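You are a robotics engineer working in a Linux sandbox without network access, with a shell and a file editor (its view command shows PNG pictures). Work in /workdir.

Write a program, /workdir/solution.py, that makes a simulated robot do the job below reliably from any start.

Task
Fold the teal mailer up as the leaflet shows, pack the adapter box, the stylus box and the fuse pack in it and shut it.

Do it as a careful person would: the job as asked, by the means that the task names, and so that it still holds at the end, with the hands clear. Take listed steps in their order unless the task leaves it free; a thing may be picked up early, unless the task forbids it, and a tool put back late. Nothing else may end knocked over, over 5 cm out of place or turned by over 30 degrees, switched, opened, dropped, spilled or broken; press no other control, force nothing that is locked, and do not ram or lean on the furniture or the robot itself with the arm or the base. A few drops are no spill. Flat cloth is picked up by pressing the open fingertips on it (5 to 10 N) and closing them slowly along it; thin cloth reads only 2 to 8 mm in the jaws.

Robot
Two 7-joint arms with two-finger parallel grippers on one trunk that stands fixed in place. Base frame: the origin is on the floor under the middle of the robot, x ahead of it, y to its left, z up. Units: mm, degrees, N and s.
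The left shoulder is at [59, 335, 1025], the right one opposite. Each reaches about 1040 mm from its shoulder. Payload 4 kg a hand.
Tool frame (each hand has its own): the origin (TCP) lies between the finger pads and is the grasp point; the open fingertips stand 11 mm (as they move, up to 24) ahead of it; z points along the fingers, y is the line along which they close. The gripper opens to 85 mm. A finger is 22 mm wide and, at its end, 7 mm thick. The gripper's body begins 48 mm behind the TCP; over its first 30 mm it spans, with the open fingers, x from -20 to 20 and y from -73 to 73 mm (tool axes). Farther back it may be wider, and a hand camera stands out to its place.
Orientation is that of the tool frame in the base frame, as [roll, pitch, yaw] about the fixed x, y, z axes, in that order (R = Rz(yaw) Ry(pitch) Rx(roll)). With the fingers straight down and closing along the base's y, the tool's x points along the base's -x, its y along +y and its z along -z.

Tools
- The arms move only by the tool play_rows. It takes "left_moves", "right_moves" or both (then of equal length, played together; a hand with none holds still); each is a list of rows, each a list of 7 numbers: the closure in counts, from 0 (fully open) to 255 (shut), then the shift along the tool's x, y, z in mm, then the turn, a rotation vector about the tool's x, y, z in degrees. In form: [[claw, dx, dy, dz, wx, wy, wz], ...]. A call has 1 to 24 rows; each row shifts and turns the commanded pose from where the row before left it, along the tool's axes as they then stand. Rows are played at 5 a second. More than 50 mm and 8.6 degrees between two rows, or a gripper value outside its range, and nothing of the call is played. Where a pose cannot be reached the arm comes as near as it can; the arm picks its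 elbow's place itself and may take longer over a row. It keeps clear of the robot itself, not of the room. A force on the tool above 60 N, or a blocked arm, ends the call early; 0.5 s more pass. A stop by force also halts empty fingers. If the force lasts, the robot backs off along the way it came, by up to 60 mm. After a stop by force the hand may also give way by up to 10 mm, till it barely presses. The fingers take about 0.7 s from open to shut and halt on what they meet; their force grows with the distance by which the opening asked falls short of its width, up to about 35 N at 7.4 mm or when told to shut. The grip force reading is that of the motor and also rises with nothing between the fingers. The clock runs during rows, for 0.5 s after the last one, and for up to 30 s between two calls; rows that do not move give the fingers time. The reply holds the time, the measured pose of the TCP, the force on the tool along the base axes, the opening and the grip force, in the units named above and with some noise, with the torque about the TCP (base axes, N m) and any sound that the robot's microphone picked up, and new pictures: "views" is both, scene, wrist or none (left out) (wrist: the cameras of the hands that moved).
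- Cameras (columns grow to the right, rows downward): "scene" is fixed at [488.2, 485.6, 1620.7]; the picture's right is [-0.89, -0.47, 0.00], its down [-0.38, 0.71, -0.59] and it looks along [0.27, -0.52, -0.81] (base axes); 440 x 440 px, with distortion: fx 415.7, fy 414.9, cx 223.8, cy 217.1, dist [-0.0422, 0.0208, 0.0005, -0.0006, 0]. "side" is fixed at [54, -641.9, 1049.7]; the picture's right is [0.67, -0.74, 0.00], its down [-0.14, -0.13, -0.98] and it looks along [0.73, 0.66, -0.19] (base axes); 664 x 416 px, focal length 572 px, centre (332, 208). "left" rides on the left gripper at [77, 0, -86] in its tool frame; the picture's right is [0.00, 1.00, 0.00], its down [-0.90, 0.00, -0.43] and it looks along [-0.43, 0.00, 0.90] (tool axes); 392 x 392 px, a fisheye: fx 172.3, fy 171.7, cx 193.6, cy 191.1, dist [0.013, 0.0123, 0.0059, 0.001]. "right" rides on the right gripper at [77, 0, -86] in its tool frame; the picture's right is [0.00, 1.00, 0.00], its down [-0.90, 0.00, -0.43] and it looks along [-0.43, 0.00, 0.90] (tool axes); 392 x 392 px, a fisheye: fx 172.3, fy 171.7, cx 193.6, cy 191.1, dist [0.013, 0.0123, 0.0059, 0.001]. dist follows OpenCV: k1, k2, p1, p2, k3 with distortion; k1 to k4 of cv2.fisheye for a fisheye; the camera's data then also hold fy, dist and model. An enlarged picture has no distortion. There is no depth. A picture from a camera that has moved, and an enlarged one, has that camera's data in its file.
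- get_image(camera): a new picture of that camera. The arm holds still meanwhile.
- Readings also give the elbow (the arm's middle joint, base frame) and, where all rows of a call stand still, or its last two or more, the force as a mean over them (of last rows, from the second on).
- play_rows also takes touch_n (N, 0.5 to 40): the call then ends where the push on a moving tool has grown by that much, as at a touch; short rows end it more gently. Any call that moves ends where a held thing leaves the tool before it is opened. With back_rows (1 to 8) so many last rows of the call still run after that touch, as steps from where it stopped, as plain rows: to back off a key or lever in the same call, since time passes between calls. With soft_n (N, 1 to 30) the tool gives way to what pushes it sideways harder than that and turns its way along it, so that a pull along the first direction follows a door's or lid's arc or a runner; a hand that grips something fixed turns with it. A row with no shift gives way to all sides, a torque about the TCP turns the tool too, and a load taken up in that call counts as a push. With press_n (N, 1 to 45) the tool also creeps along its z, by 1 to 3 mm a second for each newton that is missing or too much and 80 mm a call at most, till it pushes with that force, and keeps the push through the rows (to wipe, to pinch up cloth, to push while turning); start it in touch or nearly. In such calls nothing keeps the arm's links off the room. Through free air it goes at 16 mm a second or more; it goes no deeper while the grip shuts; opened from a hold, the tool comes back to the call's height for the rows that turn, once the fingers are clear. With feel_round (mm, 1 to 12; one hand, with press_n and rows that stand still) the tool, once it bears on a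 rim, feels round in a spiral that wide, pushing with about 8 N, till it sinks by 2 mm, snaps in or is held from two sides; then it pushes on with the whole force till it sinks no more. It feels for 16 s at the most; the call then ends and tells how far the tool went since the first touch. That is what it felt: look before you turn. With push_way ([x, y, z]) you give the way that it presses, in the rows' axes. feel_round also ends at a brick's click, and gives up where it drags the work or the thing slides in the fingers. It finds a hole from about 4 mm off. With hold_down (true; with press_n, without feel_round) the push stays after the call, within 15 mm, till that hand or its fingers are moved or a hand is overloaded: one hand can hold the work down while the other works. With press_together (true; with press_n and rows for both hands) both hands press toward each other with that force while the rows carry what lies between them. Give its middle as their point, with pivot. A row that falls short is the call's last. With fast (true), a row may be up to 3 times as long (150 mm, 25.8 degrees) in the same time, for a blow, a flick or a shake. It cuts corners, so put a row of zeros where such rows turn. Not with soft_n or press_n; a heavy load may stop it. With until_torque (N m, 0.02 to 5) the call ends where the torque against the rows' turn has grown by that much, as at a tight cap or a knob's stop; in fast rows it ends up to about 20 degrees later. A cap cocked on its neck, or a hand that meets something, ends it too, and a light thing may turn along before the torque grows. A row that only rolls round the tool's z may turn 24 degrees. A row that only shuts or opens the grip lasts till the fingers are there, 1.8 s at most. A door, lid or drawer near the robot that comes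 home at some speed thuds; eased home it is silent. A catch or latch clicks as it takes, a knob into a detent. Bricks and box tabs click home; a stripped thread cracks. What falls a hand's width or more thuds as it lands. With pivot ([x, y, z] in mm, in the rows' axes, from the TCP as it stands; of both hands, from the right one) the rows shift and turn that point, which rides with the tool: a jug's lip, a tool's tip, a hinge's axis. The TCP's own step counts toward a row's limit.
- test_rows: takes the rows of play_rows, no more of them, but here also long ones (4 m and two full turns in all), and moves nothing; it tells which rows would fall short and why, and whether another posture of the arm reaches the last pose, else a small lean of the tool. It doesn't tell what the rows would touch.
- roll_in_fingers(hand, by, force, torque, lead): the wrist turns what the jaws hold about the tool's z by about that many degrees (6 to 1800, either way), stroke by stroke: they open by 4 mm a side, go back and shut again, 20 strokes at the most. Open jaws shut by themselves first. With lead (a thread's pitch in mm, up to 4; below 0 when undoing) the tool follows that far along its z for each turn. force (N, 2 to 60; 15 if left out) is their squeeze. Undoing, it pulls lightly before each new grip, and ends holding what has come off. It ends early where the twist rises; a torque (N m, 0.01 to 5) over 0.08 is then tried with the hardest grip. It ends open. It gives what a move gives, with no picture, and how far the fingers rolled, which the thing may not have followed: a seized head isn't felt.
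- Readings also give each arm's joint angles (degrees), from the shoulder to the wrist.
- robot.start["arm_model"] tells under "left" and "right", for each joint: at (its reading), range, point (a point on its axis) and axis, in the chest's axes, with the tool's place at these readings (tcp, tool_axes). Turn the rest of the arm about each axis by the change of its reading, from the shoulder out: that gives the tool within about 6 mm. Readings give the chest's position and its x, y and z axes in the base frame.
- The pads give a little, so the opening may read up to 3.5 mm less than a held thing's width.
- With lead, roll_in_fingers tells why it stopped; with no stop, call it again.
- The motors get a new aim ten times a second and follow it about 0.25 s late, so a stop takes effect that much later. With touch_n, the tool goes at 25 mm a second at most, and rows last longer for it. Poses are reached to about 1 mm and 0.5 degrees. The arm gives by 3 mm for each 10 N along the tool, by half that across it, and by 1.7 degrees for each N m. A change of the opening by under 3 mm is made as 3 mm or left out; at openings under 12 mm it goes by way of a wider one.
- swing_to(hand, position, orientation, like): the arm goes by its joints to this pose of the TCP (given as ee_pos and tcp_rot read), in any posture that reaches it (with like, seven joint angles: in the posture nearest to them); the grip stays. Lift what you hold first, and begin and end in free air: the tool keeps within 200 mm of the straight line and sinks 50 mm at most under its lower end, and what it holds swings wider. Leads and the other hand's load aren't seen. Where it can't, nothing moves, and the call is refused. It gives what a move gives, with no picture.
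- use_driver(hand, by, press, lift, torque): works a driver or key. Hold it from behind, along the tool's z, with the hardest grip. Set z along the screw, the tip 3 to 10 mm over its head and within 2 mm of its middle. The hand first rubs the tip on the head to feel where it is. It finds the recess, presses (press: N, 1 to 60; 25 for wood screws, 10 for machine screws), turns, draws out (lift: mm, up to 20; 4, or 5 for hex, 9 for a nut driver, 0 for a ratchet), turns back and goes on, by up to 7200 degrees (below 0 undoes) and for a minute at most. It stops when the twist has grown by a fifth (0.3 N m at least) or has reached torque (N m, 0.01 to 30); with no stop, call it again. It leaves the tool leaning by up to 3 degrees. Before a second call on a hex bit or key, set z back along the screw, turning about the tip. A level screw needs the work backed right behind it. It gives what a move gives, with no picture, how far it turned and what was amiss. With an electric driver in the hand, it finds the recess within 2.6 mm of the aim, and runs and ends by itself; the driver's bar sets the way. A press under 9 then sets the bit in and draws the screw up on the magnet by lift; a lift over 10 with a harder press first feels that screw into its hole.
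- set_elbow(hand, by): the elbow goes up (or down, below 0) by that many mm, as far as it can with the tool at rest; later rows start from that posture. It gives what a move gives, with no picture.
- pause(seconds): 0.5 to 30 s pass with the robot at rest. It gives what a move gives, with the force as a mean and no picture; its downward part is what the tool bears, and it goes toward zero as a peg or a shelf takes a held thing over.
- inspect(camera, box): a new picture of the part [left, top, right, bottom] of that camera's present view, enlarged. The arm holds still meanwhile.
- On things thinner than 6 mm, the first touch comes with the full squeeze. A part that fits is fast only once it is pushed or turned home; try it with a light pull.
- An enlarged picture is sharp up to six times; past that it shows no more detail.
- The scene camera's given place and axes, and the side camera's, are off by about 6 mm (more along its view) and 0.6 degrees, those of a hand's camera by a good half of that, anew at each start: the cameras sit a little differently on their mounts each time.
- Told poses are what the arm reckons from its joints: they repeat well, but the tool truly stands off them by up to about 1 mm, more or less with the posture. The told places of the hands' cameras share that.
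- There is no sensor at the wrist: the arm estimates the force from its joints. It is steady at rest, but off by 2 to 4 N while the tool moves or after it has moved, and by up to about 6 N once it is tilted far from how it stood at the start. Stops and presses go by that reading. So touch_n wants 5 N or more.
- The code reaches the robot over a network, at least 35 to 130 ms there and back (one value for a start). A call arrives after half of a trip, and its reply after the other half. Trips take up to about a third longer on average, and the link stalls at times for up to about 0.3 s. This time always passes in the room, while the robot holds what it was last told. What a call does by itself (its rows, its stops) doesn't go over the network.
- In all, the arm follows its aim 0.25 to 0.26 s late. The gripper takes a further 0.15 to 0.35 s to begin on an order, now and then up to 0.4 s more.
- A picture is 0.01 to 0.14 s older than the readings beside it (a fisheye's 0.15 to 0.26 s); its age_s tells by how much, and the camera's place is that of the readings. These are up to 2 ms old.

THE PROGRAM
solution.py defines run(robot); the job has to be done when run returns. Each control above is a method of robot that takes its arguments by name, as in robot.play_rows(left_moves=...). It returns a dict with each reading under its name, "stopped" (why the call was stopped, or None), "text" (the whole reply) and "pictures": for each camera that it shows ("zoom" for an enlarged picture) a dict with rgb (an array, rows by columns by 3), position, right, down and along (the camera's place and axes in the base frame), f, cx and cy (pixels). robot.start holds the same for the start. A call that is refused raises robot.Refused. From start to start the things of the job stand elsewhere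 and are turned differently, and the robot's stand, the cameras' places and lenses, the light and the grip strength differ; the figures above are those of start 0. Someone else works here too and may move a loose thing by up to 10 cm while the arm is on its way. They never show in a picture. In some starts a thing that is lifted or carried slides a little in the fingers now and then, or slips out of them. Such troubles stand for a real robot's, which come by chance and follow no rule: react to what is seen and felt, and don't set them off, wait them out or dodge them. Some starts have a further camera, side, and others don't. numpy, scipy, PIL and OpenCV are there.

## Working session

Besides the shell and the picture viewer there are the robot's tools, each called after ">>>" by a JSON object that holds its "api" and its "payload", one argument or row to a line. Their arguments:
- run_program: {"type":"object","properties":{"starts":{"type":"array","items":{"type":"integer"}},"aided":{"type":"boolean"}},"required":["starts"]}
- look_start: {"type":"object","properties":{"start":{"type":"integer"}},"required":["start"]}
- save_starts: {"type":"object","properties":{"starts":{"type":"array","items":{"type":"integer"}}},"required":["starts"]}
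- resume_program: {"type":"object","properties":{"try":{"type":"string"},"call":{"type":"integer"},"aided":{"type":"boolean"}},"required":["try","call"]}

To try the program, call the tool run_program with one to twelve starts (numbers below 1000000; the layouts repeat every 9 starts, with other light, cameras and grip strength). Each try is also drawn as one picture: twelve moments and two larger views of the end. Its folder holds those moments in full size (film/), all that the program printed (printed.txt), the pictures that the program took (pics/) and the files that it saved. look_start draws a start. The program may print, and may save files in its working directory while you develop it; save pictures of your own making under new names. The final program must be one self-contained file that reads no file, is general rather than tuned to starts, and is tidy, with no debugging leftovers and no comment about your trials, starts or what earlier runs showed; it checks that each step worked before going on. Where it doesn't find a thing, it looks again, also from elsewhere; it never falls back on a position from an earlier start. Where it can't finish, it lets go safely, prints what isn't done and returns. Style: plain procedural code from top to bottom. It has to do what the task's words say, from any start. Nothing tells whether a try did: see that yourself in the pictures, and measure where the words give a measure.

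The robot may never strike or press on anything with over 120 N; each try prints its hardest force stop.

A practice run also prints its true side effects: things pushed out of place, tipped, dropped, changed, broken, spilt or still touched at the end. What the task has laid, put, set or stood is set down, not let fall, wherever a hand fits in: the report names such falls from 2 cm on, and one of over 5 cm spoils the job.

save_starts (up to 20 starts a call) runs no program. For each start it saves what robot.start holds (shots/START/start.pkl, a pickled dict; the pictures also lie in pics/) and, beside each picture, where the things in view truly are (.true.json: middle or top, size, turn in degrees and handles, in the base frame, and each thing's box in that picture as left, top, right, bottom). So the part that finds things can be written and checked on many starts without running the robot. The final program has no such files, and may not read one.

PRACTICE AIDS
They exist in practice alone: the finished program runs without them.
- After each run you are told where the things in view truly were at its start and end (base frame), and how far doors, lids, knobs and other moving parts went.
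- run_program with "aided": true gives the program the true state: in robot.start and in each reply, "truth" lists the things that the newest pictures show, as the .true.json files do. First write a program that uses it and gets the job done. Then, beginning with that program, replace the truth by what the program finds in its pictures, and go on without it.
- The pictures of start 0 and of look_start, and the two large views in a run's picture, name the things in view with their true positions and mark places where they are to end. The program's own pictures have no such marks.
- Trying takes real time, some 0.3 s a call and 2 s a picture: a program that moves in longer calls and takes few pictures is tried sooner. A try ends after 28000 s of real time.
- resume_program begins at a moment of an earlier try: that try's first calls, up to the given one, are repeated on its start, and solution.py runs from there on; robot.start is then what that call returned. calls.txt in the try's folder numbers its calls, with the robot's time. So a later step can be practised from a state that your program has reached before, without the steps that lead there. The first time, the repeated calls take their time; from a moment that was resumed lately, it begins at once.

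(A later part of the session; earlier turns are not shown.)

```bash
cd /workdir; cat lib.py; echo ------; cat poses.py
```

```text
import numpy as np, cv2, pickle
from PIL import Image
from scipy.spatial.transform import Rotation as Rot, Slerp
np.set_printoptions(precision=1,suppress=True,linewidth=200)
S={}
HANDS=('left','right')
def init(robot):
    S['robot']=robot; S['last']=robot.start; S['truth']={}
    S['cmd']={h:meas(h) for h in HANDS}
    S['claw']={h:float(np.clip(round((85.2-robot.start[h+'_grip_width'])*3),0,255)) for h in HANDS}
    note(robot.start)
def note(r):
    for t in r.get('truth') or []:
        S['truth'][t['name'].replace('teal mailer ','')]=t
    if 'left_ee_pos' in r or 'right_ee_pos' in r:
        S['last']={**S['last'],**r}
    return r
def meas(h):
    r=S['last']
    return np.array(r[h+'_ee_pos'],float),Rot.from_euler('xyz',r[h+'_tcp_rot'],degrees=True).as_matrix()
def force(h): return np.array(S['last'][h+'_ft_force'],float)
def unit(v):
    v=np.array(v,float); return v/np.linalg.norm(v)
def rot(axis,deg): return Rot.from_rotvec(unit(axis)*np.radians(deg)).as_matrix()
def frame(z,y):
    z=unit(z); y=unit(np.array(y,float)-z*np.dot(y,z)); return np.column_stack([np.cross(y,z),y,z])
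def steps(a,b,mm=45,deg=8):
    d=np.linalg.norm(b[0]-a[0]); w=Rot.from_matrix(a[1].T@b[1]).as_rotvec()
    return max(1,int(np.ceil(max(d/mm,np.degrees(np.linalg.norm(w))/deg)-1e-6)))
def between(a,b,t):
    w=Rot.from_matrix(a[1].T@b[1]).as_rotvec()
    return a[0]+(b[0]-a[0])*t,a[1]@Rot.from_rotvec(w*t).as_matrix()
def row(a,b,claw):
    return [float(claw)]+[float(x) for x in a[1].T@(b[0]-a[0])]+[float(x) for x in np.degrees(Rot.from_matrix(a[1].T@b[1]).as_rotvec())]
def go(left=None,right=None,mm=45,deg=8,tag=None,**opt):
    """each hand: list of (p,R) or (p,R,claw) in the base frame; equal lengths"""
    way={h:(w if isinstance(w,list) else [w]) for h,w in (('left',left),('right',right)) if w is not None}
    n=max(len(w) for w in way.values())
    rows={h:[] for h in way}; poses={h:[] for h in way}
    at={h:S['cmd'][h] for h in way}
    for i in range(n):
        to={h:way[h][min(i,len(way[h])-1)] for h in way}
        to={h:(np.array(t[0],float),t[1])+tuple(t[2:]) for h,t in to.items()}
        k=max(steps(at[h],to[h],mm,deg) for h in way)
        for h in way:
            if len(to[h])>2: S['claw'][h]=to[h][2]
            a=at[h]
            for j in range(1,k+1):
                b=between(at[h],to[h],j/k); rows[h].append(row(a,b,S['claw'][h])); poses[h].append(b); a=b
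            at[h]=a
    N=len(next(iter(rows.values())))
    for i in range(0,N,24):
        r=note(S['robot'].play_rows(**{h+'_moves':rows[h][i:i+24] for h in way},**opt))
        for h in way: S['cmd'][h]=poses[h][min(i+24,N)-1]
        short=[k+str(r[k]) for k in r if 'out of reach' in k]
        for h in way:
            q=np.abs(r[h+'_joint angles'])
            if (q>[170,120,170,140,170,112,170]).any(): print('LIMIT',h,r[h+'_joint angles'])
        if short: print('SHORT',short,[r[h+'_joint angles'] for h in way])
        if r['stopped'] or short:
            for h in way: S['cmd'][h]=meas(h)
            break
    if tag is not None or r['stopped']: show(tag,way,r)
    return r
def show(tag,hands=HANDS,r=None):
    s=f"#{S["robot"].n} [{tag}] {S['last']['clock']:.0f}s"
    for h in hands:
        p,R=meas(h); c=S['cmd'][h]
        q=loc(p) if 'O' in S else p
        f=S['M'].T@force(h) if 'O' in S else force(h)
        I=lambda x:','.join(str(int(round(k))) for k in x)
        s+=f" {h[0]} {I(q)} e {I(S['M'].T@(p-c[0]) if 'O' in S else p-c[0])} F {I(f)} w{S['last'][h+'_grip_width']:.0f}"
    if r is not None:
        if r['stopped']: s+=' STOP '+str(r['stopped'])[:75]
        for k in r:
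            if not (k.startswith(('left_','right_','chest','left joints','right joints','stop')) or k in ('stopped','text','clock','truth','pictures')): s+=f' <{k}={r[k]}>'
    if 'watch' in S and 'O' in S: s+=' | '+' '.join(f'{ang(n)}' for n in S['watch'])+' | '+base()
    print(s)
def true_frame():
    T=S['truth']; m=T['teal mailer']
    a=np.array(T['left inner wall']['centre'])-T['right inner wall']['centre'] if 'left inner wall' in T and 'right inner wall' in T and abs(T['left outer wall']['now'])<1 and abs(T['right outer wall']['now'])<1 and abs(T['left inner wall']['now'])<1 and abs(T['right inner wall']['now'])<1 else None
    yaw=np.degrees(np.arctan2(a[1],a[0]))-90 if a is not None else (m['yaw']+180)%180-90
    S['O']=np.array([m['centre'][0],m['centre'][1],740.]); S['M']=rot([0,0,1],yaw)
    print('frame',S['O'],round(yaw,2))
def W(p): return S['O']+S['M']@np.array(p,float)
def loc(p): return S['M'].T@(np.array(p,float)-S['O'])
TIP=24.
def P(tip,z,y,claw=None,ahead=TIP):
    """pose from the fingertips' middle, all in the mailer's frame"""
    R=S['M']@frame(z,y); p=W(tip)-R[:,2]*ahead
    return (p,R) if claw is None else (p,R,claw)
def angles(tag=''):
    T=S['truth']
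    print('  angles',tag,{n:round(t['now']) for n,t in sorted(T.items()) if 'now' in t and abs(t['now'])>0.5},'base',loc(T['teal mailer']['centre']),T['teal mailer']['yaw'],T['teal mailer'].get('tilt'))
def project(c,X):
    X=np.atleast_2d(np.array(X,float))-np.array(c['position'])
    x,y,z=X@np.array(c['right']),X@np.array(c['down']),X@np.array(c['along'])
    m=c.get('model'); d=c.get('dist')
    if m=='fisheye':
        r=np.hypot(x,y)+1e-9; t=np.arctan2(r,z); t2=t*t
        k=t*(1+t2*(d[0]+t2*(d[1]+t2*(d[2]+t2*d[3]))))/r; a,b=x*k,y*k
    else:
        z=np.maximum(z,1e-3); a,b=x/z,y/z
        if d is not None:
            r2=np.minimum(a*a+b*b,4); k=1+r2*(d[0]+r2*(d[1]+r2*d[4]))
            a,b=a*k+2*d[2]*a*b+d[3]*(r2+2*a*a),b*k+d[2]*(r2+2*b*b)+2*d[3]*a*b
    return np.column_stack([c['cx']+c['f']*a,c['cy']+c.get('fy',c['f'])*b])
def snap(name,cam='side',at=(0,0,40),rad=130):
    c=S.setdefault('cams',{}).get(cam) or S['robot'].start['pictures'].get(cam)
    if c is None or cam in HANDS:
        c=note(S['robot'].get_image(camera=cam))['pictures'][cam]
    if cam not in HANDS: S['cams'][cam]=c
    X=W(at); u,v=project(c,X)[0]; k=c['f']*rad/np.linalg.norm(X-c['position'])
    H,Wd=c['rgb'].shape[:2]; kx=k*Wd/H
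    box=[int(max(0,u-kx)),int(max(0,v-k)),int(min(Wd,u+kx)),int(min(H,v+k))]
    r=note(S['robot'].inspect(camera=cam,box=box)); p=r['pictures']['zoom']
    S['n']=S.get('n',0)+1
    if p['rgb'].any(): Image.fromarray(p['rgb']).save(f"s{S['n']:02d}_{name}.png")
    if r.get('truth'): angles(name)
    return p
def axrot(a,t):
    K=np.array([[0,-a[2],a[1]],[a[2],0,-a[0]],[-a[1],a[0],0]]); return np.eye(3)+np.sin(t)*K+(1-np.cos(t))*K@K
def fk(h,q,st=None):
    st=st or S['robot'].start
    m=st['arm_model'][h]; R=np.eye(3); t=np.array(st['chest position'],float); pts=[]; axs=[]
    for i in range(7):
        a=unit(m['axis'][i]); c=np.array(m['point'][i])
        pts.append(R@c+t); axs.append(R@a)
        Q=axrot(a,np.radians(q[i]-m['at'][i])); t=t+R@(c-Q@c); R=R@Q
    return R@np.array(m['tcp'])+t,R@np.array(m['tool_axes']).T,np.array(pts),np.array(axs)
def ik(h,p,R,q0,st=None,pull=None,n=60):
    q=np.array(q0,float)
    for i in range(n):
        x,Q,pts,axs=fk(h,q,st)
        e=np.r_[(p-x)/300,Rot.from_matrix(R@Q.T).as_rotvec()]
        J=np.vstack([np.cross(axs,x-pts).T/300,axs.T])
        Ji=J.T@np.linalg.inv(J@J.T+1e-4*np.eye(6))
        d=Ji@e
        if pull is not None and i<n-6: d+=(np.eye(7)-Ji@J)@pull(q,pts,axs)
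        d*=min(1,0.3/(np.abs(d).max()+1e-9)); q+=np.degrees(d)
        if np.abs(d).max()<1e-4 and (pull is None): break
    return (q+180)%360-180,np.linalg.norm(e)
def posture(h,p,R,q3=-25,st=None):
    best=None
    sg=1 if h=='left' else -1
    az=-sg*np.degrees(np.arctan2(p[1]-R[1,2]*300-sg*335,p[0]-R[0,2]*300-60))
    def pull(q,pts,axs):
        g=np.zeros(7); g[2]=np.radians(q3-q[2])*0.7; return g
    for q5,q6 in ((0,50),(70,60),(-70,60),(0,-40),(140,40),(-140,40)):
        q=np.array([az-15,45,q3,85,q5,q6,0.])
        Q=fk(h,q,st)[1]
        x=Q.T@R[:,0]; q[6]=sg*np.degrees(np.arctan2(x[1],x[0]))
        q,e=ik(h,p,R,q,st,pull,30)
        lim=np.array([175,126,175,145,175,117,175.])
        c=e*1e4+np.sum(np.maximum(0,np.abs(q)-lim+25)**2)*0.05+(100 if q[3]<2 else 0)+abs(q[4])*0.05+(5 if q[5]<0 else 0)
        if best is None or c<best[0]: best=(c,q,e)
    return best[1]
def swing(h,pose,q3=-25,tag=None):
    q=posture(h,pose[0],pose[1],q3)
    r=note(S['robot'].swing_to(hand=h,position=[float(x) for x in pose[0]],orientation=[float(x) for x in Rot.from_matrix(pose[1]).as_euler('xyz',degrees=True)],like=[float(x) for x in q]))
    S['cmd'][h]=(np.array(pose[0],float),pose[1])
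    if np.abs(q-r[h+'_joint angles']).max()>25 or S.get('verbose'): print('swing',h,np.round(r[h+'_joint angles']).astype(int),'' if np.abs(q-r[h+'_joint angles']).max()<25 else f'WANTED {q}')
    return r
import time, copy, base64, os, builtins, zlib
RESUME=None
QUIET=[False]
def print(*a,**k):
    if not QUIET[0]: builtins.print(*a,**k)
class Proxy:
    def __init__(s,r):
        s.r=r; s.Refused=r.Refused; s.start=r.start; s.n=0; s.log=[]; s.old=[]
        if RESUME:
            s.start,s.old=pickle.loads(zlib.decompress(base64.b64decode(RESUME))); QUIET[0]=True
    def __getattr__(s,k):
        f=getattr(s.r,k)
        def g(**a):
            if s.n<len(s.old):
                k0,a0,r=s.old[s.n]
                if k0!=k or repr(a0)!=repr(a): builtins.print('REPLAY DIFFERS at',s.n+1,k0,k)
                if s.n==len(s.old)-1: QUIET[0]=False
            else: r=f(**a)
            s.n+=1; s.log.append((k,a,r)); return r
        return g
def slim(r,keep):
    r=dict(r)
    if not keep and r.get('pictures'): r['pictures']={n:{**p,'rgb':np.zeros_like(p['rgb'])} for n,p in r['pictures'].items()}
    return r
def run(robot):
    t0=time.time()
    px=Proxy(robot); init(px)
    try: main(px)
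    finally:
        open('states.pkl','wb').write(zlib.compress(pickle.dumps((px.start,[(k,a,slim(r,k!='inspect')) for k,a,r in px.log]))))
        builtins.print('calls',px.n,'real',round(time.time()-t0))
def ang(n): return S['truth'][n]['now'] if n in S['truth'] else None

def AH(w): return 11+(np.sqrt(57.15**2-(w/2-4.9)**2)-43.0)*13.3/13.9
def PF(pt,z,y,claw,width,side):
    """pose with the tip of the pad face of finger `side` (+1/-1 along tool y) at pt"""
    R=S['M']@frame(z,y); ahead=AH(width); p=W(pt)-R[:,2]*ahead-R[:,1]*side*width/2
    return (p,R,claw)
def base(): 
    m=S['truth']['teal mailer']; return ','.join(str(int(round(k))) for k in loc(m['centre']))+f" y{m['yaw']+90:.0f} t{m.get('tilt')}"
DN=np.array([0,0,-1.])
def hold(h,n=25,tag='hold',rows=5):
    return go(**{h:[S['cmd'][h]]*rows},press_n=n,push_way=list(map(float,S['cmd'][h][1].T@DN)),hold_down=True,tag=tag)

U=np.array([1.,0,0]); V=np.array([0,1.,0]); UP=np.array([0,0,1.])
def HAND(s): return 'left' if s>0 else 'right'
def claw_for(w): return float(np.clip(255-3*w,0,255))
def aim(az,lean):
    """tool z and x: z leans from straight down toward azimuth az; x is on the upper side"""
    a,l=np.radians(az),np.radians(lean); h=np.array([np.cos(a),np.sin(a),0])
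    return h*np.sin(l)+DN*np.cos(l),h*np.cos(l)+UP*np.sin(l)
def Q(pt,z,x,w,finger=None,edge=None,claw=None):
    """pose in the mailer frame; pt = middle of the fingertips, or of the pad on the side `finger`, or its corner toward `edge`"""
    z=unit(z); x=unit(np.array(x,float)-z*np.dot(x,z)); y=np.cross(z,x)
    p=np.array(pt,float)-z*AH(w)
    if finger is not None: p=p-y*np.sign(y@finger)*w/2
    if edge is not None: p=p-x*np.sign(x@edge)*11
    return W(p),S['M']@np.column_stack([x,y,z]),claw_for(w) if claw is None else claw
def do(h,way,**k): return go(**{h:way},**k)
def holdpose(u,v,az,lean,zz,w=85):
    z,x=aim(az,lean); return Q([u,v,zz],z,x,w,edge=DN if lean>0.5 else None)
def press(h,u,v,az,lean,w=85,n=25):
    do(h,[holdpose(u,v,az,lean,25,w),holdpose(u,v,az,lean,8,w)])
    do(h,[holdpose(u,v,az,lean,2,w)],mm=3)
    return hold(h,n)
def lift_off(h,dz=25):
    p,R=meas(h); S['cmd'][h]=(p,R); return do(h,[(p+[0,0,dz],R)])
def arc(deg): return np.cos(np.radians(deg)),np.sin(np.radians(deg))
def lag(h,way):
    return float((S['cmd'][h][0]-meas(h)[0])@(S['M']@way))
def edge_lift(h,mk,way,L,top=55,z0=-0.3):
    """mk(d,z): pose with the pad d mm past the edge (along way) at height z"""
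    do(h,[mk(-9,20),mk(-7,6)])
    do(h,[mk(-5,z0)]*2,mm=3)
    d=8
    for i in range(4):
        do(h,[mk(d,z0)],mm=3,tag='in')
        c=lag(h,way)
        if c>4.3: break
        d+=max(2,2*(5-c))
    at=lambda t,k=1,up=0:mk(d-(1-k)*min(d,c+2)+L-L*arc(t)[0]-1.5*arc(t)[1],z0+L*arc(t)[1]+up)
    do(h,[at(t) for t in (3,6,10,14,19,25)]+[at(32,.9),at(40,.75),at(48,.6),at(top,.45)],tag='lift')
    do(h,[at(top,-0.6,8)])
------
def up(p,dz,back=0): return (p[0]+[0,0,dz]-p[1][:,2]*back,)+tuple(p[1:])
def wide(p,w): return p[0],p[1],claw_for(w)
def about(pose,point,axis,deg):
    Rr=rot(S['M']@axis,deg); c=W(point)
    return (c+Rr@(pose[0]-c),Rr@pose[1])+tuple(pose[2:])
def wall_axes(f,th):
    c,sn=arc(th); return np.array([f*51.5,0,1.5]),np.array([f*c,0,sn]),np.array([-f*sn,0,c])
def fork(s,f,th,a,b,w):
    """tip of the inner pad at a outward of the ear's hinge and b inside the wall"""
    psi,el,e=(18,21,28) if f>0 else (0,58,22)
    o,E,N=wall_axes(f,th); c,sn=arc(psi); ce,se=arc(el)
    z=(-s*V*c-N*sn)*ce-E*se
    return Q(o+s*V*(90+a)+N*b+E*e,z,E if f>0 else s*V,w,finger=N)
def ear_way(s,f,th):
    if f>0: P=[(70,-30,32),(32,-30,32),(32,-5,32),(27,12,32),(14,25,32),(0,28,32),(-14,24,32),(-23,21,32),(-24,12,22)]
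    else: P=[(70,-26,34),(38,-26,34),(38,-5,34),(33,10,34),(22,23,34),(8,29,34),(-4,29,34),(-14,25,30),(-18,15,19),(-19,8,10)]
    return [fork(s,f,th,*p) for p in P]
def basehold(u,v,h,w,lean=0):
    z,x=aim(0,lean); return Q([u,v,h],z,x,w,edge=DN if lean else None)
def stick(s,u,v,h,lean=45):
    z,x=aim(-15*s,lean); return Q([u,v,h],z,s*V,0)
def front_on(s,t,v,r=47):
    c,sn=arc(t); return stick(s,-51.5-r*c-7.5*sn,v,1.5+r*sn-7.5*c,45-12*np.clip((t-90)/40,0,1))
def side(s,psi,e):
    c,sn=arc(psi); ce,se=arc(e)
    return np.array([sn*ce,-s*c*ce,-se]),np.array([c,s*sn,0])
def back_at(s,u,v,h,psi,e): return Q([u,s*v,h],*side(s,psi,e),0,edge=-U)
def back_on(s,t,r=47):
    c,sn=arc(t); return back_at(s,51.5+r*c+2.5*sn,55-35*np.clip((t-90)/30,0,1),1.5+r*sn-2.5*c+4*np.clip((t-90)/50,0,1),-10,28+22*np.clip((t-90)/30,0,1))
def wallpad(s,v,h,tilt,w,finger,u=4,claw=None,edge=None,lean=22):
    z,x=aim(0,lean); Rr=rot(U,-s*tilt); return Q([u,s*v,h],Rr@z,Rr@x,w,finger=finger*s*V,claw=claw,edge=edge)
ROLL=[(215,84,25,58),(186,80,25,58),(160,90,25,58),(135,99,25,58),(108,105,25,58),(88,106,25,58),(70,100,25,58),(56,86,25,58),(50,68,25,58),(49,54,20,56),(53,42,14,46),(60,34,8,37),(70,29,4,27),(78,28,0,18)]
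```

```bash
cd /workdir; cat st3.py; echo ------; cat st4.py; echo ------; cat e17.py; echo -----; cat mk.py
```

```text
def refit():
    m=S['truth']['teal mailer']
    S['O']=np.array([m['centre'][0],m['centre'][1],740.]); S['M']=rot([0,0,1],(m['yaw']+180)%180-90)
def travel(h,pose,z=110,**k):
    p,R=S['cmd'][h][:2]; z=740+z
    way=[(np.r_[p[:2],z],R)] if p[2]<z-5 else []
    return do(h,way+[(np.r_[pose[0][:2],max(z,pose[0][2])],)+tuple(pose[1:]),pose],**k)
def square(edge):
    S['watch']=[]
    yc=W([55,0,0])[1]; goal=edge+90.5+48.4+7; start={}
    def tip(s,x,h):
        z,xx=aim(-90*s,8); R=np.column_stack([xx,np.cross(z,xx),z]); return np.array([x,yc+s*start[s][1],740+h+1.5])-z*24.3,R,255
    for s in (1,-1):
        c=W([48.4,s*178,0]); start[s]=(max(c[0]+14+10*abs(S['M'][0,1]),goal+6),max(s*(c[1]-yc),176))
        swing(HAND(s),tip(s,start[s][0],130))
    both=lambda f,**k:go(left=[f(1)],right=[f(-1)],**k)
    both(lambda s:tip(s,start[s][0],10),mm=25); both(lambda s:tip(s,start[s][0],0.3),mm=3,tag='down')
    far=max(start[s][0] for s in start)
    xs=np.linspace(far,goal,int((far-goal)/7)+2)[1:]
    go(left=[tip(1,min(x,start[1][0]),0.3) for x in xs],right=[tip(-1,min(x,start[-1][0]),0.3) for x in xs],tag='pushed')
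    both(lambda s:tip(s,goal+4,5)); both(lambda s:tip(s,goal+4,110),tag='up'); refit()
def wingpad(s,v,h,tilt=3,w=85,claw=None):
    z,x=aim(0,15); Rr=rot(U,-tilt*s)
    return Q([173,s*v,h],Rr@z,Rr@x,w,finger=s*V,edge=DN,claw=claw)
def wing_lift(s):
    a,b=HAND(s),HAND(-s); S['watch']=[a+' lid wing','lid','back wall']
    travel(a,wingpad(s,165,110),130)
    travel(b,holdpose(165,-40*s,55*s,40,60),130)
    press(b,165,-40*s,55*s,40,n=35)
    refit()
    edge_lift(a,lambda d,h:wingpad(s,135-d,h),-s*V,53.5,top=54)
    def on(t,r,off=0,**k):
        c,sn=arc(t); return wingpad(s,81.5+r*c+(1.5+off)*sn,1.5+r*sn-(1.5+off)*c,**k)
    do(a,[wingpad(s,146,40,35,50),wingpad(s,144,7,35,50),wingpad(s,132,7,35,50)],tag='under')
    do(a,[on(33,42,tilt=35,w=50),on(45,33,tilt=35,w=50),on(55,25,tilt=35,w=50)],mm=6,tag='55')
    do(a,[on(55,25,tilt=35,w=30)]*2+[on(55,25,tilt=35,w=12)]*2+[on(55,25,tilt=35,w=3,claw=255)]*4,tag='pinch')
    lift_off(b,30); refit()
def lid_raise(s):
    a,b=HAND(s),HAND(-s)
    do(b,[holdpose(130,-170*s,70*s,42,90,74),holdpose(0,-170*s,90*s,45,90,74),holdpose(0,-146*s,90*s,45,50,74)])
    press(b,0,-146*s,90*s,45,74,n=45)
    p0=S['cmd'][a]
    do(a,[about(p0,[51.5,0,1.5],-V,t) for t in np.arange(6,91,6)],tag='roll')
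    do(a,[about(p0,[51.5,0,1.5],-V,t) for t in np.arange(82,43,-8)],tag='back')
    p,R=S['cmd'][a]
    do(a,[(p,R,150)]*3+[(p-R[:,2]*60,R,150)],tag='off')
def back_push(s):
    a=HAND(s); S['watch']=['back wall','lid',a+' back ear',a+' lid wing']; refit()
    at=lambda *p:back_at(s,*p)
    do(a,[at(150,200,110,20,27),at(172,170,46,20,27),at(172,65,42,20,27)],tag='under')
    do(a,[at(115,62,42,8,26),at(80,55,43,-5,26),at(60,55,44,-10,28)],mm=10,tag='80')
    do(a,[back_on(s,t) for t in range(90,139,6)],tag='138')
    for t in (165,): do(a,[back_on(s,t-18),back_on(s,t-10),back_on(s,t-5),back_on(s,t)],tag=str(t))
    do(a,[back_on(s,t) for t in range(158,87,-10)]+[at(80,55,44,-10,28),at(95,170,70,-10,28),at(95,220,120,-10,28)],tag='rel')
def base_hold(h,u,v,w,lean=0,n=40,far=True):
    if far: travel(h,basehold(u-12,v,100,w,lean),110)
    do(h,[basehold(u,v,30,w,lean),basehold(u,v,9,w,lean)])
    do(h,[basehold(u,v,2,w,lean)],mm=3); hold(h,n); refit()
def front_wall(s,v):
    a=HAND(s); S['watch']=['front wall',a+' front ear']
    travel(a,stick(s,-150,v,30),90)
    do(a,[stick(s,-145,v,-14),stick(s,-106,v,-26)],tag='under')
    do(a,[stick(s,-106,v,8)],mm=8,tag='up')
    do(a,[front_on(s,t,v) for t in range(26,91,8)],tag='90')
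    do(a,[front_on(s,t,v) for t in range(98,139,8)],tag='138')
    do(a,[front_on(s,t,v) for t in (147,155,160,165)],tag='165')
    do(a,[front_on(s,t,v) for t in range(158,69,-11)]+[stick(s,-100,v+20*s,90),stick(s,-80,190*s,130)],tag='rel')
def ear(s,f):
    a=HAND(s); wall='back wall' if f>0 else 'front wall'; n=a+(' back ear' if f>0 else ' front ear'); S['watch']=[n,wall]
    way=ear_way(s,f,75)
    do(a,[up(way[0],60,40)]+way[:2],tag='at')
    do(a,way[2:5],mm=10,tag='75')
    do(a,way[5:8],mm=10,tag='135')
    do(a,way[8:]+way[-1:]*2,mm=8,tag='full')
    do(a,way[7:4:-1]+[up(way[5],10,60),(up(way[5],50,70)[0]+S['M']@V*s*50,way[5][1])],mm=20,tag='rest')
def side_wall(s):
    a=HAND(s); S['watch']=[a+' outer wall',a+' wall top',a+' inner wall','front wall','back wall',a+' front ear',a+' back ear']
    mk=lambda d,h,w=85:wallpad(s,224-d,h,3,w,1,u=-27,lean=0)
    travel(a,mk(-10,60),110)
    do(a,[mk(-9,20),mk(-7,6)]); do(a,[mk(-5,-0.3)]*2,mm=3); d=6
    for i in range(4):
        do(a,[mk(d,-0.3)],mm=3,tag='in'); c=lag(a,-s*V)
        if c>3.3: break
        d+=max(2,2*(4-c))
    L=130.5
    at=lambda t,k=1:mk(d-(1-k)*c+L-L*arc(t)[0]-1.5*arc(t)[1],-0.3+L*arc(t)[1])
    do(a,[at(t) for t in (1.5,3,5,8,12,16,21,27)]+[at(34,.8),at(41,.6),at(48,.4),at(55,.2)],tag='lift')
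    do(a,[mk(224-v,h,50) for v,h in ((160,104),(150,104),(130,104),(110,104))],tag='80')
    do(a,[mk(224-v,h,50) for v,h in ((130,104),(170,104),(205,115))]+[wallpad(s,220,125,25,58,-1)],tag='off')
    way=[wallpad(s,v,h,tilt,w,-1) for v,h,tilt,w in ROLL]
    do(a,way[:6],mm=20,tag='over')
    do(a,way[6:9],mm=10,tag='flat')
    snap('flat',cam='side',at=(0,s*70,50),rad=110)
    do(a,way[9:12],mm=8,tag='down')
    do(a,way[12:]+way[-1:],mm=6,tag='17')
    do(a,[wallpad(s,85,28,0,10,-1,claw=255)]*5,tag='shut')
    snap('shut',cam='side',at=(0,s*70,50),rad=110)
def leave(h,s):
    p,R=meas(h); S['cmd'][h]=(p,R); way=[(p+S['M']@[-20,0,110],R),(p+S['M']@[-30,190*s,130],R)]
    if do(h,way)['stopped']: do(h,way)
def stage1(s,edge=479):
    a,b=HAND(s),HAND(-s)
    true_frame(); square(edge)
    base_hold(b,28,-20*s,80); front_wall(s,45*s); lift_off(b,60)
    wing_lift(s); lid_raise(s); back_push(s)
def main(robot):
    stage1(-1)
    lift_off('left',60); refit(); base_hold('left',8,20,75,23)
    ear(-1,1); ear(-1,-1)
    leave('left',1); base_hold('right',8,-15,65,23)
    ear(1,1); ear(1,-1)
    leave('right',-1); base_hold('left',8,42,0,23)
    side_wall(-1)
    do('right',[wallpad(-1,75,28,0,30,-1)]*3+[wallpad(-1,75,120,0,30,-1)],tag='open')
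    snap('end',cam='side',at=(0,-40,50),rad=130)
------
def dwell(t): note(S['robot'].pause(seconds=t))
def fork(s,f,th,a,b,w):
    psi,el,e=(18,23,28+np.clip((a-10)/5,0,12)) if f>0 else (0,58,22)
    o,E,N=wall_axes(f,th); c,sn=arc(psi); ce,se=arc(el)
    z=(-s*V*c-N*sn)*ce-E*se
    return Q(o+s*V*(90+a)+N*b+E*e,z,E if f>0 else s*V,w,finger=N)
def front_wall(s,v):
    a=HAND(s); S['watch']=['front wall',a+' front ear']
    travel(a,stick(s,-150,v,30),90)
    do(a,[stick(s,-145,v,-14),stick(s,-106,v,-26)],tag='under')
    do(a,[stick(s,-106,v,8)],mm=8,tag='up')
    do(a,[front_on(s,t,v) for t in range(26,91,8)],tag='90')
    do(a,[front_on(s,t,v) for t in range(98,139,8)],tag='138')
    do(a,[front_on(s,t,v) for t in (147,155,160,165)],tag='165')
    dwell(6)
    do(a,[front_on(s,t,v) for t in range(158,79,-11)]+[stick(s,-100,v+20*s,90),stick(s,-80,190*s,130)],tag='rel')
def back_push(s):
    a=HAND(s); S['watch']=['back wall','lid',a+' back ear',a+' lid wing','front wall']; refit()
    at=lambda *p:back_at(s,*p)
    do(a,[at(150,200,110,20,27),at(172,170,46,20,27),at(172,65,42,20,27)],tag='under')
    do(a,[at(115,62,42,8,26),at(80,55,43,-5,26),at(60,55,44,-10,28)],mm=10,tag='80')
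    do(a,[back_on(s,t) for t in range(90,139,6)],tag='138')
    for t in (168,): do(a,[back_on(s,t-21),back_on(s,t-12),back_on(s,t-5),back_on(s,t)],tag=str(t))
    dwell(6)
    do(a,[back_on(s,t) for t in range(158,87,-10)]+[at(80,55,44,-10,28),at(95,170,70,-10,28),at(95,220,120,-10,28)],tag='rel')
def ear(s,f):
    a=HAND(s); wall='back wall' if f>0 else 'front wall'; n=a+(' back ear' if f>0 else ' front ear'); S['watch']=[n,wall]
    way=ear_way(s,f,85)
    do(a,[up(way[0],60,40)]+way[:2],tag='at')
    do(a,way[2:]+way[-1:]*2,mm=10,tag='full')
    do(a,way[7:4:-1]+[up(way[5],10,60),(up(way[5],50,70)[0]+S['M']@V*s*50,way[5][1])],mm=20,tag='rest')
def side_wall(s):
    a=HAND(s); S['watch']=[a+' outer wall',a+' wall top',a+' inner wall','front wall','back wall',a+' front ear',a+' back ear']
    mk=lambda d,h,w=85:wallpad(s,224-d,h,3,w,1,u=-27,lean=0)
    travel(a,mk(-10,60),110)
    do(a,[mk(-9,20),mk(-7,6)]); do(a,[mk(-6,-1.5)]*2,mm=3); d=6
    do(a,[mk(d,-1.5)],mm=3,tag='in'); c=lag(a,-s*V)
    L=64
    at=lambda t,k=1,up=0:mk(d-(1-k)*c+L-L*arc(t)[0]-1.5*arc(t)[1],-1.5+L*arc(t)[1]+up)
    do(a,[at(t) for t in (3,6,10,14,19,25)]+[at(32,.9),at(40,.75),at(48,.6),at(56,.45),at(64,.4)]+[at(64,.4)]*8,tag='lift')
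    P=lambda *L:[wallpad(s,v,h,tilt,w,-1,u=u,lean=lean,edge=DN if lean else None) for v,h,tilt,w,u,lean in L]
    do(a,[at(64,-2,4),at(64,-6,4)]+P((245,60,20,30,0,0),(245,30,35,0,0,0),(243,7,35,0,0,0)),tag='out')
    do(a,P((212,7,35,0,0,0)),mm=10,tag='under')
    on=lambda t,r,*k:(93.5+r*arc(t)[0],1.5+r*arc(t)[1])+k
    do(a,P(on(8,116,35,0,0,0),on(15,114,35,0,0,4),on(25,112,35,0,0,8),on(35,110,35,0,0,12),on(50,108,35,0,0,16),on(65,108,35,0,0,20),on(80,108,35,0,0,24),on(95,108,35,0,0,26),on(103,108,35,0,0,26)),mm=15,tag='up')
    do(a,P(on(85,110,35,0,0,26),on(60,112,35,0,0,26),on(35,108,38,0,0,26),on(30,84,40,20,0,26)),mm=25,tag='back')
    do(a,P(*[on(t,77,k,34,0,26) for t,k in ((42,40),(54,38),(66,35),(78,35),(87,35))]),mm=10,tag='again')
    do(a,P((90,74,35,32,0,26),(84,70,35,29,0,26)),mm=4,tag='70')
    do(a,P((80,64,35,26,0,26),(77,57,35,25,0,26)),mm=4,tag='57')
    do(a,P((75,50,30,25,0,26)),mm=4,tag='50')
    snap('wipe',cam='side',at=(0,s*70,50),rad=110)
    do(a,P((74,40,18,23,2,26),(75,29,6,21,2,26),(76,20,0,20,2,26)),mm=5,tag='20')
    do(a,P((80,17,0,15,2,26),(83,15,0,10,2,26)),mm=2,tag='15')
    p,R=S['cmd'][a]
    do(a,[(p,R,255)]*3,tag='shut')
    snap('shut',cam='side',at=(0,s*70,50),rad=110)
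def let_go(a):
    p,R=meas(a)
    do(a,[(p,R)])
    do(a,[(p,R,170)]*3,tag='open')
    do(a,[(p-R[:,2]*70,R)],tag='out')
def main(robot):
    stage1(-1)
    lift_off('left',60); refit(); base_hold('left',4,20,75,28)
    ear(-1,1); ear(-1,-1)
    leave('left',1); base_hold('right',4,-15,65,28)
    ear(1,1); ear(1,-1)
    leave('right',-1); base_hold('left',4,42,0,26)
    side_wall(-1); let_go('right')
    snap('end',cam='side',at=(0,-40,50),rad=130)
------
def side_wall(s):
    a=HAND(s); S['watch']=[a+' outer wall',a+' wall top',a+' inner wall','front wall','back wall',a+' front ear',a+' back ear']
    mk=lambda d,h,w=85:wallpad(s,224-d,h,3,w,1,u=-27,lean=0)
    travel(a,mk(-10,60),110)
    do(a,[mk(-9,20),mk(-7,6)]); do(a,[mk(-6,-1.5)]*2,mm=3); d=6
    do(a,[mk(d,-1.5)],mm=3,tag='in'); c=lag(a,-s*V)
    L=64
    at=lambda t,k=1,up=0:mk(d-(1-k)*c+L-L*arc(t)[0]-1.5*arc(t)[1],-1.5+L*arc(t)[1]+up)
    do(a,[at(t) for t in (3,6,10,14,19,25)]+[at(32,.9),at(40,.75),at(48,.6),at(56,.45),at(64,.4)]+[at(64,.4)]*8,tag='lift')
    P=lambda *L:[wallpad(s,v,h,tilt,w,-1,u=u,lean=lean,edge=DN if lean else None) for v,h,tilt,w,u,lean in L]
    do(a,[at(64,-2,4),at(64,-6,4)]+P((245,60,20,30,0,0),(245,30,35,0,0,0),(243,7,35,0,0,0),(212,7,35,0,0,0)),tag='under')
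    on=lambda t,r,*k:(93.5+r*arc(t)[0],1.5+r*arc(t)[1])+k
    do(a,P(on(8,116,35,0,0,0),on(15,114,35,0,0,4),on(25,112,35,0,0,8),on(35,110,35,0,0,12),on(50,108,32,20,0,16),on(65,108,28,40,0,22),on(80,106,25,58,0,28),on(95,103,25,58,2,32)),mm=15,tag='up')
    do(a,P((72,94,25,58,4,35),(63,80,25,54,6,35),(61,66,25,48,8,35)),mm=10,tag='flat')
    do(a,P((63,54,20,42,10,35),(67,45,14,33,12,35)),mm=8,tag='down')
    do(a,P((72,37,8,25,14,35),(77,31,4,20,16,35)),mm=4,tag='31')
    do(a,P((81,26,2,15,18,35),(85,20,0,11,20,35)),mm=3,tag='20')
    p,R=S['cmd'][a]
    do(a,[(p,R,255)]*3,tag='shut')
    for k in range(1,7):
        r=do(a,[(p+[0,0,-6*k],R)],mm=3,tag='push')
        if force(a)[2]>42: break
    snap('shut',cam='side',at=(0,s*70,50),rad=110)
def main(robot):
    stage1(-1)
    lift_off('left',60); refit(); base_hold('left',4,20,75,28)
    ear(-1,1); ear(-1,-1)
    leave('left',1); base_hold('right',4,-15,65,28)
    ear(1,1); ear(1,-1)
    lift_off('right',20); base_hold('right',4,-42,0,26,far=False)
    side_wall(1); let_go('left')
    snap('end',cam='side',at=(0,40,50),rad=130)
-----
#!/usr/bin/env python3
import sys,pickle,base64,glob,zlib
src=open('/workdir/lib.py').read()
for a in sys.argv[1:]:
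    if a.endswith('.py'): src+=open('/workdir/'+a).read()
    else:
        t,c=a.split(':'); d=glob.glob(f'/workdir/runs/{int(t):03d}_*')[0]
        st,log=pickle.loads(zlib.decompress(open(d+'/states.pkl','rb').read()))
        src=src.replace('RESUME=None','RESUME='+repr(base64.b64encode(zlib.compress(pickle.dumps((st,log[:int(c)]))))))
        print(d,c,len(src))
open('/workdir/solution.py','w').write(src)
```

```bash
cd /workdir; cat geo.py; echo -----; cat t5.py; echo ----; cat mont.py; ls runs | tail -8; cat runs/047_start4/printed.txt | cut -c1-260
```

```text
# offline clearance checker, mailer frame
import numpy as np, cv2
exec(open('/workdir/lib.py').read().split('import time, copy')[0]); exec('def AH'+open('/workdir/lib.py').read().split('def AH')[1])
S['O']=np.zeros(3); S['M']=np.eye(3)
def rect(u0,u1,v0,v1): return [(u0,v0),(u1,v0),(u1,v1),(u0,v1)]
PAN={'base':(None,None,None,rect(-51.5,51.5,-93.5,93.5)),
 'front':('base',(-51.5,0),V,rect(-114.5,-51.5,-90,90)),'back':('base',(51.5,0),-V,rect(51.5,114.5,-90,90)),
 'lid':('back',(114.5,0),-V,rect(114.5,214,-81.5,81.5)),
 'tuck':('lid',(214,0),-V,[(214,-76),(249,-76),(264.5,-69.5),(271,-54),(271,54),(264.5,69.5),(249,76),(214,76)])}
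for s,n in ((1,'L'),(-1,'R')):
    m=lambda P:[(u,s*v) for u,v in P]
    ear=[(55,90),(55,132),(58,136),(93,136),(109,110),(110,90)]
    PAN['wing'+n]=('lid',(0,81.5*s),s*U,m([(116,81.5),(120,97),(135,116),(158,135),(188,135),(206,81.5)]))
    PAN['bear'+n]=('back',(0,90*s),s*U,m(ear)); PAN['fear'+n]=('front',(0,90*s),s*U,m([(-u,v) for u,v in ear]))
    PAN['outer'+n]=('base',(0,93.5*s),s*U,m(rect(-53,53,93.5,156.5)))
    PAN['top'+n]=('outer'+n,(0,156.5*s),s*U,m(rect(-49,49,156.5,163.5)))
    PAN['inner'+n]=('top'+n,(0,163.5*s),s*U,m([(-49,163.5),(49,163.5),(46,224),(-46,224)]))
def place(n,X,A):
    while PAN[n][0]:
        par,c,ax,_=PAN[n]; c=np.array([*c,1.5]); X=(X-c)@rot(ax,A.get(n,A.get(n[:-1],0))).T+c; n=par
    return X
def fill(P,st):
    P=np.array(P,float); lo,hi=P.min(0),P.max(0)
    G=np.stack(np.meshgrid(np.arange(lo[0],hi[0],st),np.arange(lo[1],hi[1],st)),-1).reshape(-1,2)
    G=G[d2(G,P)<0]
    E=[a+(b-a)*t for a,b in zip(P,np.roll(P,-1,0)) for t in np.arange(0,1,st/2/np.linalg.norm(b-a))]
    return np.vstack([G,E])
def d2(X,P):
    a=P; e=np.roll(P,-1,0)-P; r=X[:,None]-a
    t=np.clip((r*e).sum(-1)/(e*e).sum(-1),0,1); d=np.linalg.norm(r-t[...,None]*e,axis=-1).min(1)
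    c=e[:,0]*r[...,1]-e[:,1]*r[...,0]
    return np.where((c>=0).all(1)|(c<=0).all(1),-d,d)
PTS={n:np.c_[(g:=fill(p[3],3)),np.full(len(g),1.5)] for n,p in PAN.items()}
def parts(w):
    t=AH(w); k=np.interp(w,[0,49,85],[62,68,74]); kz=np.interp(w,[0,49,85],[-64,-78,-89]); out=[]
    for sg,n in ((1,'+'),(-1,'-')):
        f=lambda P:np.array([(sg*y,z) for y,z in P],float); h=w/2
        out+=[('pad'+n,-11,11,f([(h,t),(h+7,t),(h+7,t-37),(h,t-37)])),
          ('fing'+n,-11,11,f([(h+7,t-6),(h+13,t-7),(h+13,t-40),(h+7,t-40)])),
          ('joint'+n,-13.5,13.5,f([(h+1,t-38),(h+14,t-36),(h+29,t-44),(h+32,t-51),(h+1,t-52)])),
          ('olink'+n,-13.5,13.5,f([(h+32,t-50),(k,kz),(k-8,kz-8),(35,-82),(h+18,t-52)])),
          ('ilink'+n,-19,19,f([(h+1+(6-h)*.3,t-58),(h+14+(6-h)*.3,t-58),(19,-86),(6,-86)]))]
    B=lambda y,z0,z1:np.array([(-y,z0),(y,z0),(y,z1),(-y,z1)],float)
    out+=[('palm',-15,15,np.array([(-18,-49),(18,-49),(42,-80),(38,-101),(-38,-101),(-42,-80)],float)),
      ('body',-37.5,37.5,B(22,-101,-200)),('body2',-22,22,B(37.5,-101,-200)),('arm',-40,40,B(40,-200,-330)),
      ('block',-54,-32,B(15,-83,-123)),('cam0',37,68,B(8,-102,-126)),('cam1',66,76,B(15,-91,-116)),('cam2',76,93,B(15,-83,-114)),('cam3',93,100,B(15,-92,-106)),('module',35,78,B(45,-139,-166))]
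    return out
def width(pose): return (255-pose[2])/3
def dist(pose,X):
    L=(X-pose[0])@pose[1]; out={}
    for n,x0,x1,P in parts(width(pose)):
        dx=np.maximum(x0-L[:,0],L[:,0]-x1); dy=d2(L[:,1:],P)
        out[n]=np.where((dx<0)&(dy<0),np.maximum(dx,dy),np.hypot(np.maximum(dx,0),np.maximum(dy,0))).min()
    return out
def cloud(pose):
    C=[np.c_[np.full(len(g),x),g] for n,x0,x1,P in parts(width(pose)) for g in [fill(P,10)] for x in np.linspace(x0,x1,4)]
    return np.vstack(C)@pose[1].T+pose[0]
def chk(tag,pose,A,other=None,lim=6,skip=()):
    o=[]
    for n in PAN:
        if n in skip: continue
        d=dist(pose,place(n,PTS[n],A)); k=min(d,key=d.get)
        if d[k]-1.5<lim: o.append(f'{n}:{k} {d[k]-1.5:.0f}')
    low=min((((np.array([(x,y,z) for x in (x0,x1) for y,z in P])@pose[1].T+pose[0])[:,2].min(),n) for n,x0,x1,P in parts(width(pose)) if n[:3] not in('pad','fin')))
    if low[0]<22: o.append(f'low:{low[1]} {low[0]:.0f}')
    if other is not None:
        d=dist(pose,cloud(other)); k=min(d,key=d.get)
        if d[k]<40: o.append(f'HAND:{k} {d[k]:.0f}')
    print(tag,'; '.join(o))
def draw(A,poses=(),az=215,el=30,size=420,sc=1.1,at=(0,0,70)):
    a,e=np.radians(az),np.radians(el); c=np.array([np.cos(a)*np.cos(e),np.sin(a)*np.cos(e),np.sin(e)]); r=np.array([-np.sin(a),np.cos(a),0]); up=np.cross(c,r)
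    F=[(place(n,np.c_[np.array(p[3],float),np.full(len(p[3]),1.5)],A),(60,170,160)) for n,p in PAN.items()]
    for po,col in zip(poses,((200,120,60),(120,120,220),(200,200,80))):
        for n,x0,x1,P in parts(width(po)):
            a0,a1=[np.c_[np.full(len(P),x),P]@po[1].T+po[0] for x in (x0,x1)]
            F+=[(a0,col),(a1,col)]+[(np.array([a0[i-1],a0[i],a1[i],a1[i-1]]),col) for i in range(len(P))]
    img=np.full((size,size,3),235,np.uint8); Z=np.full((size,size),-1e9); yy,xx=np.mgrid[:size,:size]
    for X,col in F:
        X=X-at; q=np.c_[size/2+X@r*sc,size/2-X@up*sc,X@c*sc]; n=np.cross(q[1]-q[0],q[2]-q[1]); n/=np.linalg.norm(n)+1e-9
        if abs(n[2])<1e-3: continue
        m=np.zeros((size,size),np.uint8); pp=np.round(q[:,:2]).astype(np.int32); cv2.fillPoly(m,[pp],1); cv2.polylines(m,[pp],True,2)
        z=np.clip(q[0,2]-((xx-q[0,0])*n[0]+(yy-q[0,1])*n[1])/n[2],q[:,2].min(),q[:,2].max()); k=(m>0)&(z>Z-0.5); Z[k]=z[k]
        img[k]=np.array(col)*(0.6+0.4*abs(n[2])); img[k&(m==2)]=np.array(col)*.4
    return img
def sheet(ims,cols=3):
    while len(ims)%cols: ims.append(ims[0]*0)
    Image.fromarray(np.vstack([np.hstack(ims[i:i+cols]) for i in range(0,len(ims),cols)])).save('/workdir/v/g.png')
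-----
exec(open('geo.py').read()); exec(open('poses.py').read())
s=-1
for th in (83,88):
  print('=====',th)
  A={'front':th,'back':th,'wingR':28}
  H=basehold(4,20,3,75,29)
  chk('hold',H,A,skip=('base',))
  for f in (1,-1):
    n='bearR' if f>0 else 'fearR'
    for i,p in enumerate(ear_way(s,f,85)): chk(f'ear {f} {i}',p,A,H,skip=(n,))
    A[n]=86
  H=basehold(4,-15,3,65,29); chk('hold',H,A,skip=('base',))
  for f in (1,-1):
    n='bearL' if f>0 else 'fearL'
    for i,p in enumerate(ear_way(1,f,85)): chk(f'earL {f} {i}',p,A,H,skip=(n,))
    A[n]=86
  H=basehold(4,48,3,0,29); chk('hold',H,A,skip=('base',))
  for v,h,tilt,w in ROLL: chk(f'roll {v}',wallpad(s,v,h,tilt,w,-1,u=10,lean=29),A,H,skip=('outerR','innerR','topR'))
----
import sys,glob,os
from PIL import Image, ImageDraw
d=sys.argv[1] if len(sys.argv)>1 and sys.argv[1]!='-' else sorted(glob.glob('/workdir/runs/*'),key=lambda p:int(os.path.basename(p).split('_')[0]))[-1]
if d.isdigit(): d=glob.glob(f'/workdir/runs/{int(d):03d}_*')[0]
fs=sorted(glob.glob(d+'/s[0-9][0-9]_*.png'))
if len(sys.argv)>2: fs=eval('fs['+sys.argv[2]+']')
n=len(fs); c=1 if n==1 else 2 if n<=4 else 3 if n<=12 else 4
ims=[Image.open(f) for f in fs]
H=416 if n<=4 else 300 if n<=12 else 250
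ims=[i.resize((int(i.width*H/i.height),H),Image.LANCZOS) for i in ims]
Wd=max(i.width for i in ims)
out=Image.new('RGB',(Wd*c,H*((n+c-1)//c)))
for k,(i,f) in enumerate(zip(ims,fs)):
    ImageDraw.Draw(i).text((3,3),os.path.basename(f)[:-4],fill=(255,255,0)); out.paste(i,(k%c*Wd,k//c*H))
out.save('/workdir/v/m.png'); print(d,n)
040_start4
041_start4
042_start4
043_start4
044_start4
045_start4
046_start4
047_start4
#72 [rest] 185s l -48,197,153 e 0,0,0 F -2,-1,3 w34 | 86.9 83.4 | 1,1,1 y0 t0
#74 [None] 189s r -1,-43,29 e 0,0,0 F -3,-3,15 w22 STOP stopped in row 2 (right hand): the held thing left the tool; the commanded  | 86.5 83.4 | -2,-8,1 y1 t0
#76 [hold] 192s r 3,-39,28 e 0,3,0 F -13,-9,40 w0 | 86.5 83.4 | 0,-5,1 y1 t0
#80 [in] 199s l -27,182,13 e 0,6,1 F -2,7,4 w86 | 0.0 0.5 0.2 83.4 82.4 86.5 79.5 | 1,0,1 y1 t0
#81 [lift] 203s l -27,146,70 e 0,1,1 F -1,3,6 w85 | 0.0 16.1 51.1 83.3 82.4 86.5 79.5 | 1,0,1 y1 t0
#82 [under] 206s l 0,226,26 e 0,0,-1 F -1,1,2 w0 | 1.9 4.9 26.1 83.3 82.4 86.5 79.5 | 1,1,1 y1 t0
#83 [up] 209s l 1,120,112 e 0,0,0 F 0,0,4 w59 | 69.1 14.9 50.8 83.3 80.4 86.5 84.2 | 1,1,1 y1 t0
#84 [flat] 211s l 5,93,78 e 0,0,0 F 0,1,3 w48 | 79.2 14.9 90.7 83.3 80.2 87.4 86.8 | 1,1,1 y1 t0
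#85 [down] 212s l 6,85,71 e -2,-4,5 F -6,-4,13 w43 | 84.1 2.2 116.8 83.3 80.8 88.3 94.9 | 2,1,1 y1 t0
#86 [31] 214s l 7,77,70 e -4,-12,13 F -11,-8,22 w42 | 90.2 2.8 117.7 83.3 82.8 89.8 108.7 | 3,1,1 y0 t0
#87 [20] 216s l 14,88,48 e 0,0,0 F -1,0,4 w17 STOP stopped in row 5 (left hand): the held thing left the tool; the commanded p | 90.4 41.3 127.1 83.8 83.8 89.9 89.9 | 4,2,1 y0 t0
#88 [shut] 218s l 14,91,48 e 0,3,0 F -1,5,4 w10 | 90.5 54.6 122.9 83.9 83.9 90.0 90.0 | 4,2,1 y0 t0
#89 [push] 219s l 14,92,47 e 0,3,6 F -5,7,13 w10 | 90.4 59.1 120.5 83.9 83.9 89.9 89.9 | 4,2,1 y0 t0
#90 [push] 220s l 14,92,47 e 0,3,11 F -8,9,24 w10 | 90.4 59.8 119.7 83.9 83.9 89.9 89.9 | 4,2,1 y0 t0
#91 [push] 221s l 16,92,42 e 2,4,12 F -3,8,23 w10 | 90.4 60.4 119.2 83.9 83.9 90.0 89.9 | 4,2,1 y0 t0
#92 [push] 222s l 17,92,37 e 3,4,13 F -6,10,25 w10 | 90.4 60.8 118.8 83.9 83.9 89.9 89.9 | 4,2,1 y0 t0
#93 [push] 223s l 17,92,36 e 3,4,18 F -9,11,34 w10 | 90.1 65.8 114.0 83.9 83.9 89.6 89.6 | 4,2,1 y0 t0
#94 [push] 224s l 17,92,34 e 4,3,22 F -9,12,40 w10 <heard=click> | 89.6 86.7 93.7 84.8 84.7 89.4 89.4 | 4,2,1 y0 t0
  angles shut {'back wall': 86, 'front wall': 86, 'left back ear': 89, 'left front ear': 89, 'left inner wall': 93, 'left outer wall': 90, 'left wall top': 88, 'lid': -1, 'right back ear': 78, 'right front ear': 84, 'right lid wing': 23} base [4.  1.9 1. ] -90
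#97 [open] 227s l 17,93,33 e 0,1,0 F -1,3,4 w28 | 89.5 89.0 90.4 88.4 88.3 89.4 89.4 | 4,2,1 y0 t0
#98 [out] 228s l -23,91,90 e 0,-1,0 F 0,1,2 w29 | 89.5 89.0 90.4 88.4 88.3 89.4 89.4 | 4,2,1 y0 t0
  angles end {'back wall': 88, 'front wall': 88, 'left back ear': 89, 'left front ear': 89, 'left inner wall': 90, 'left outer wall': 90, 'left wall top': 89, 'lid': -1, 'right back ear': 78, 'right front ear': 84, 'right lid wing': 23} base [4.  1.9 1. ] -90.
calls 99 real 58
```

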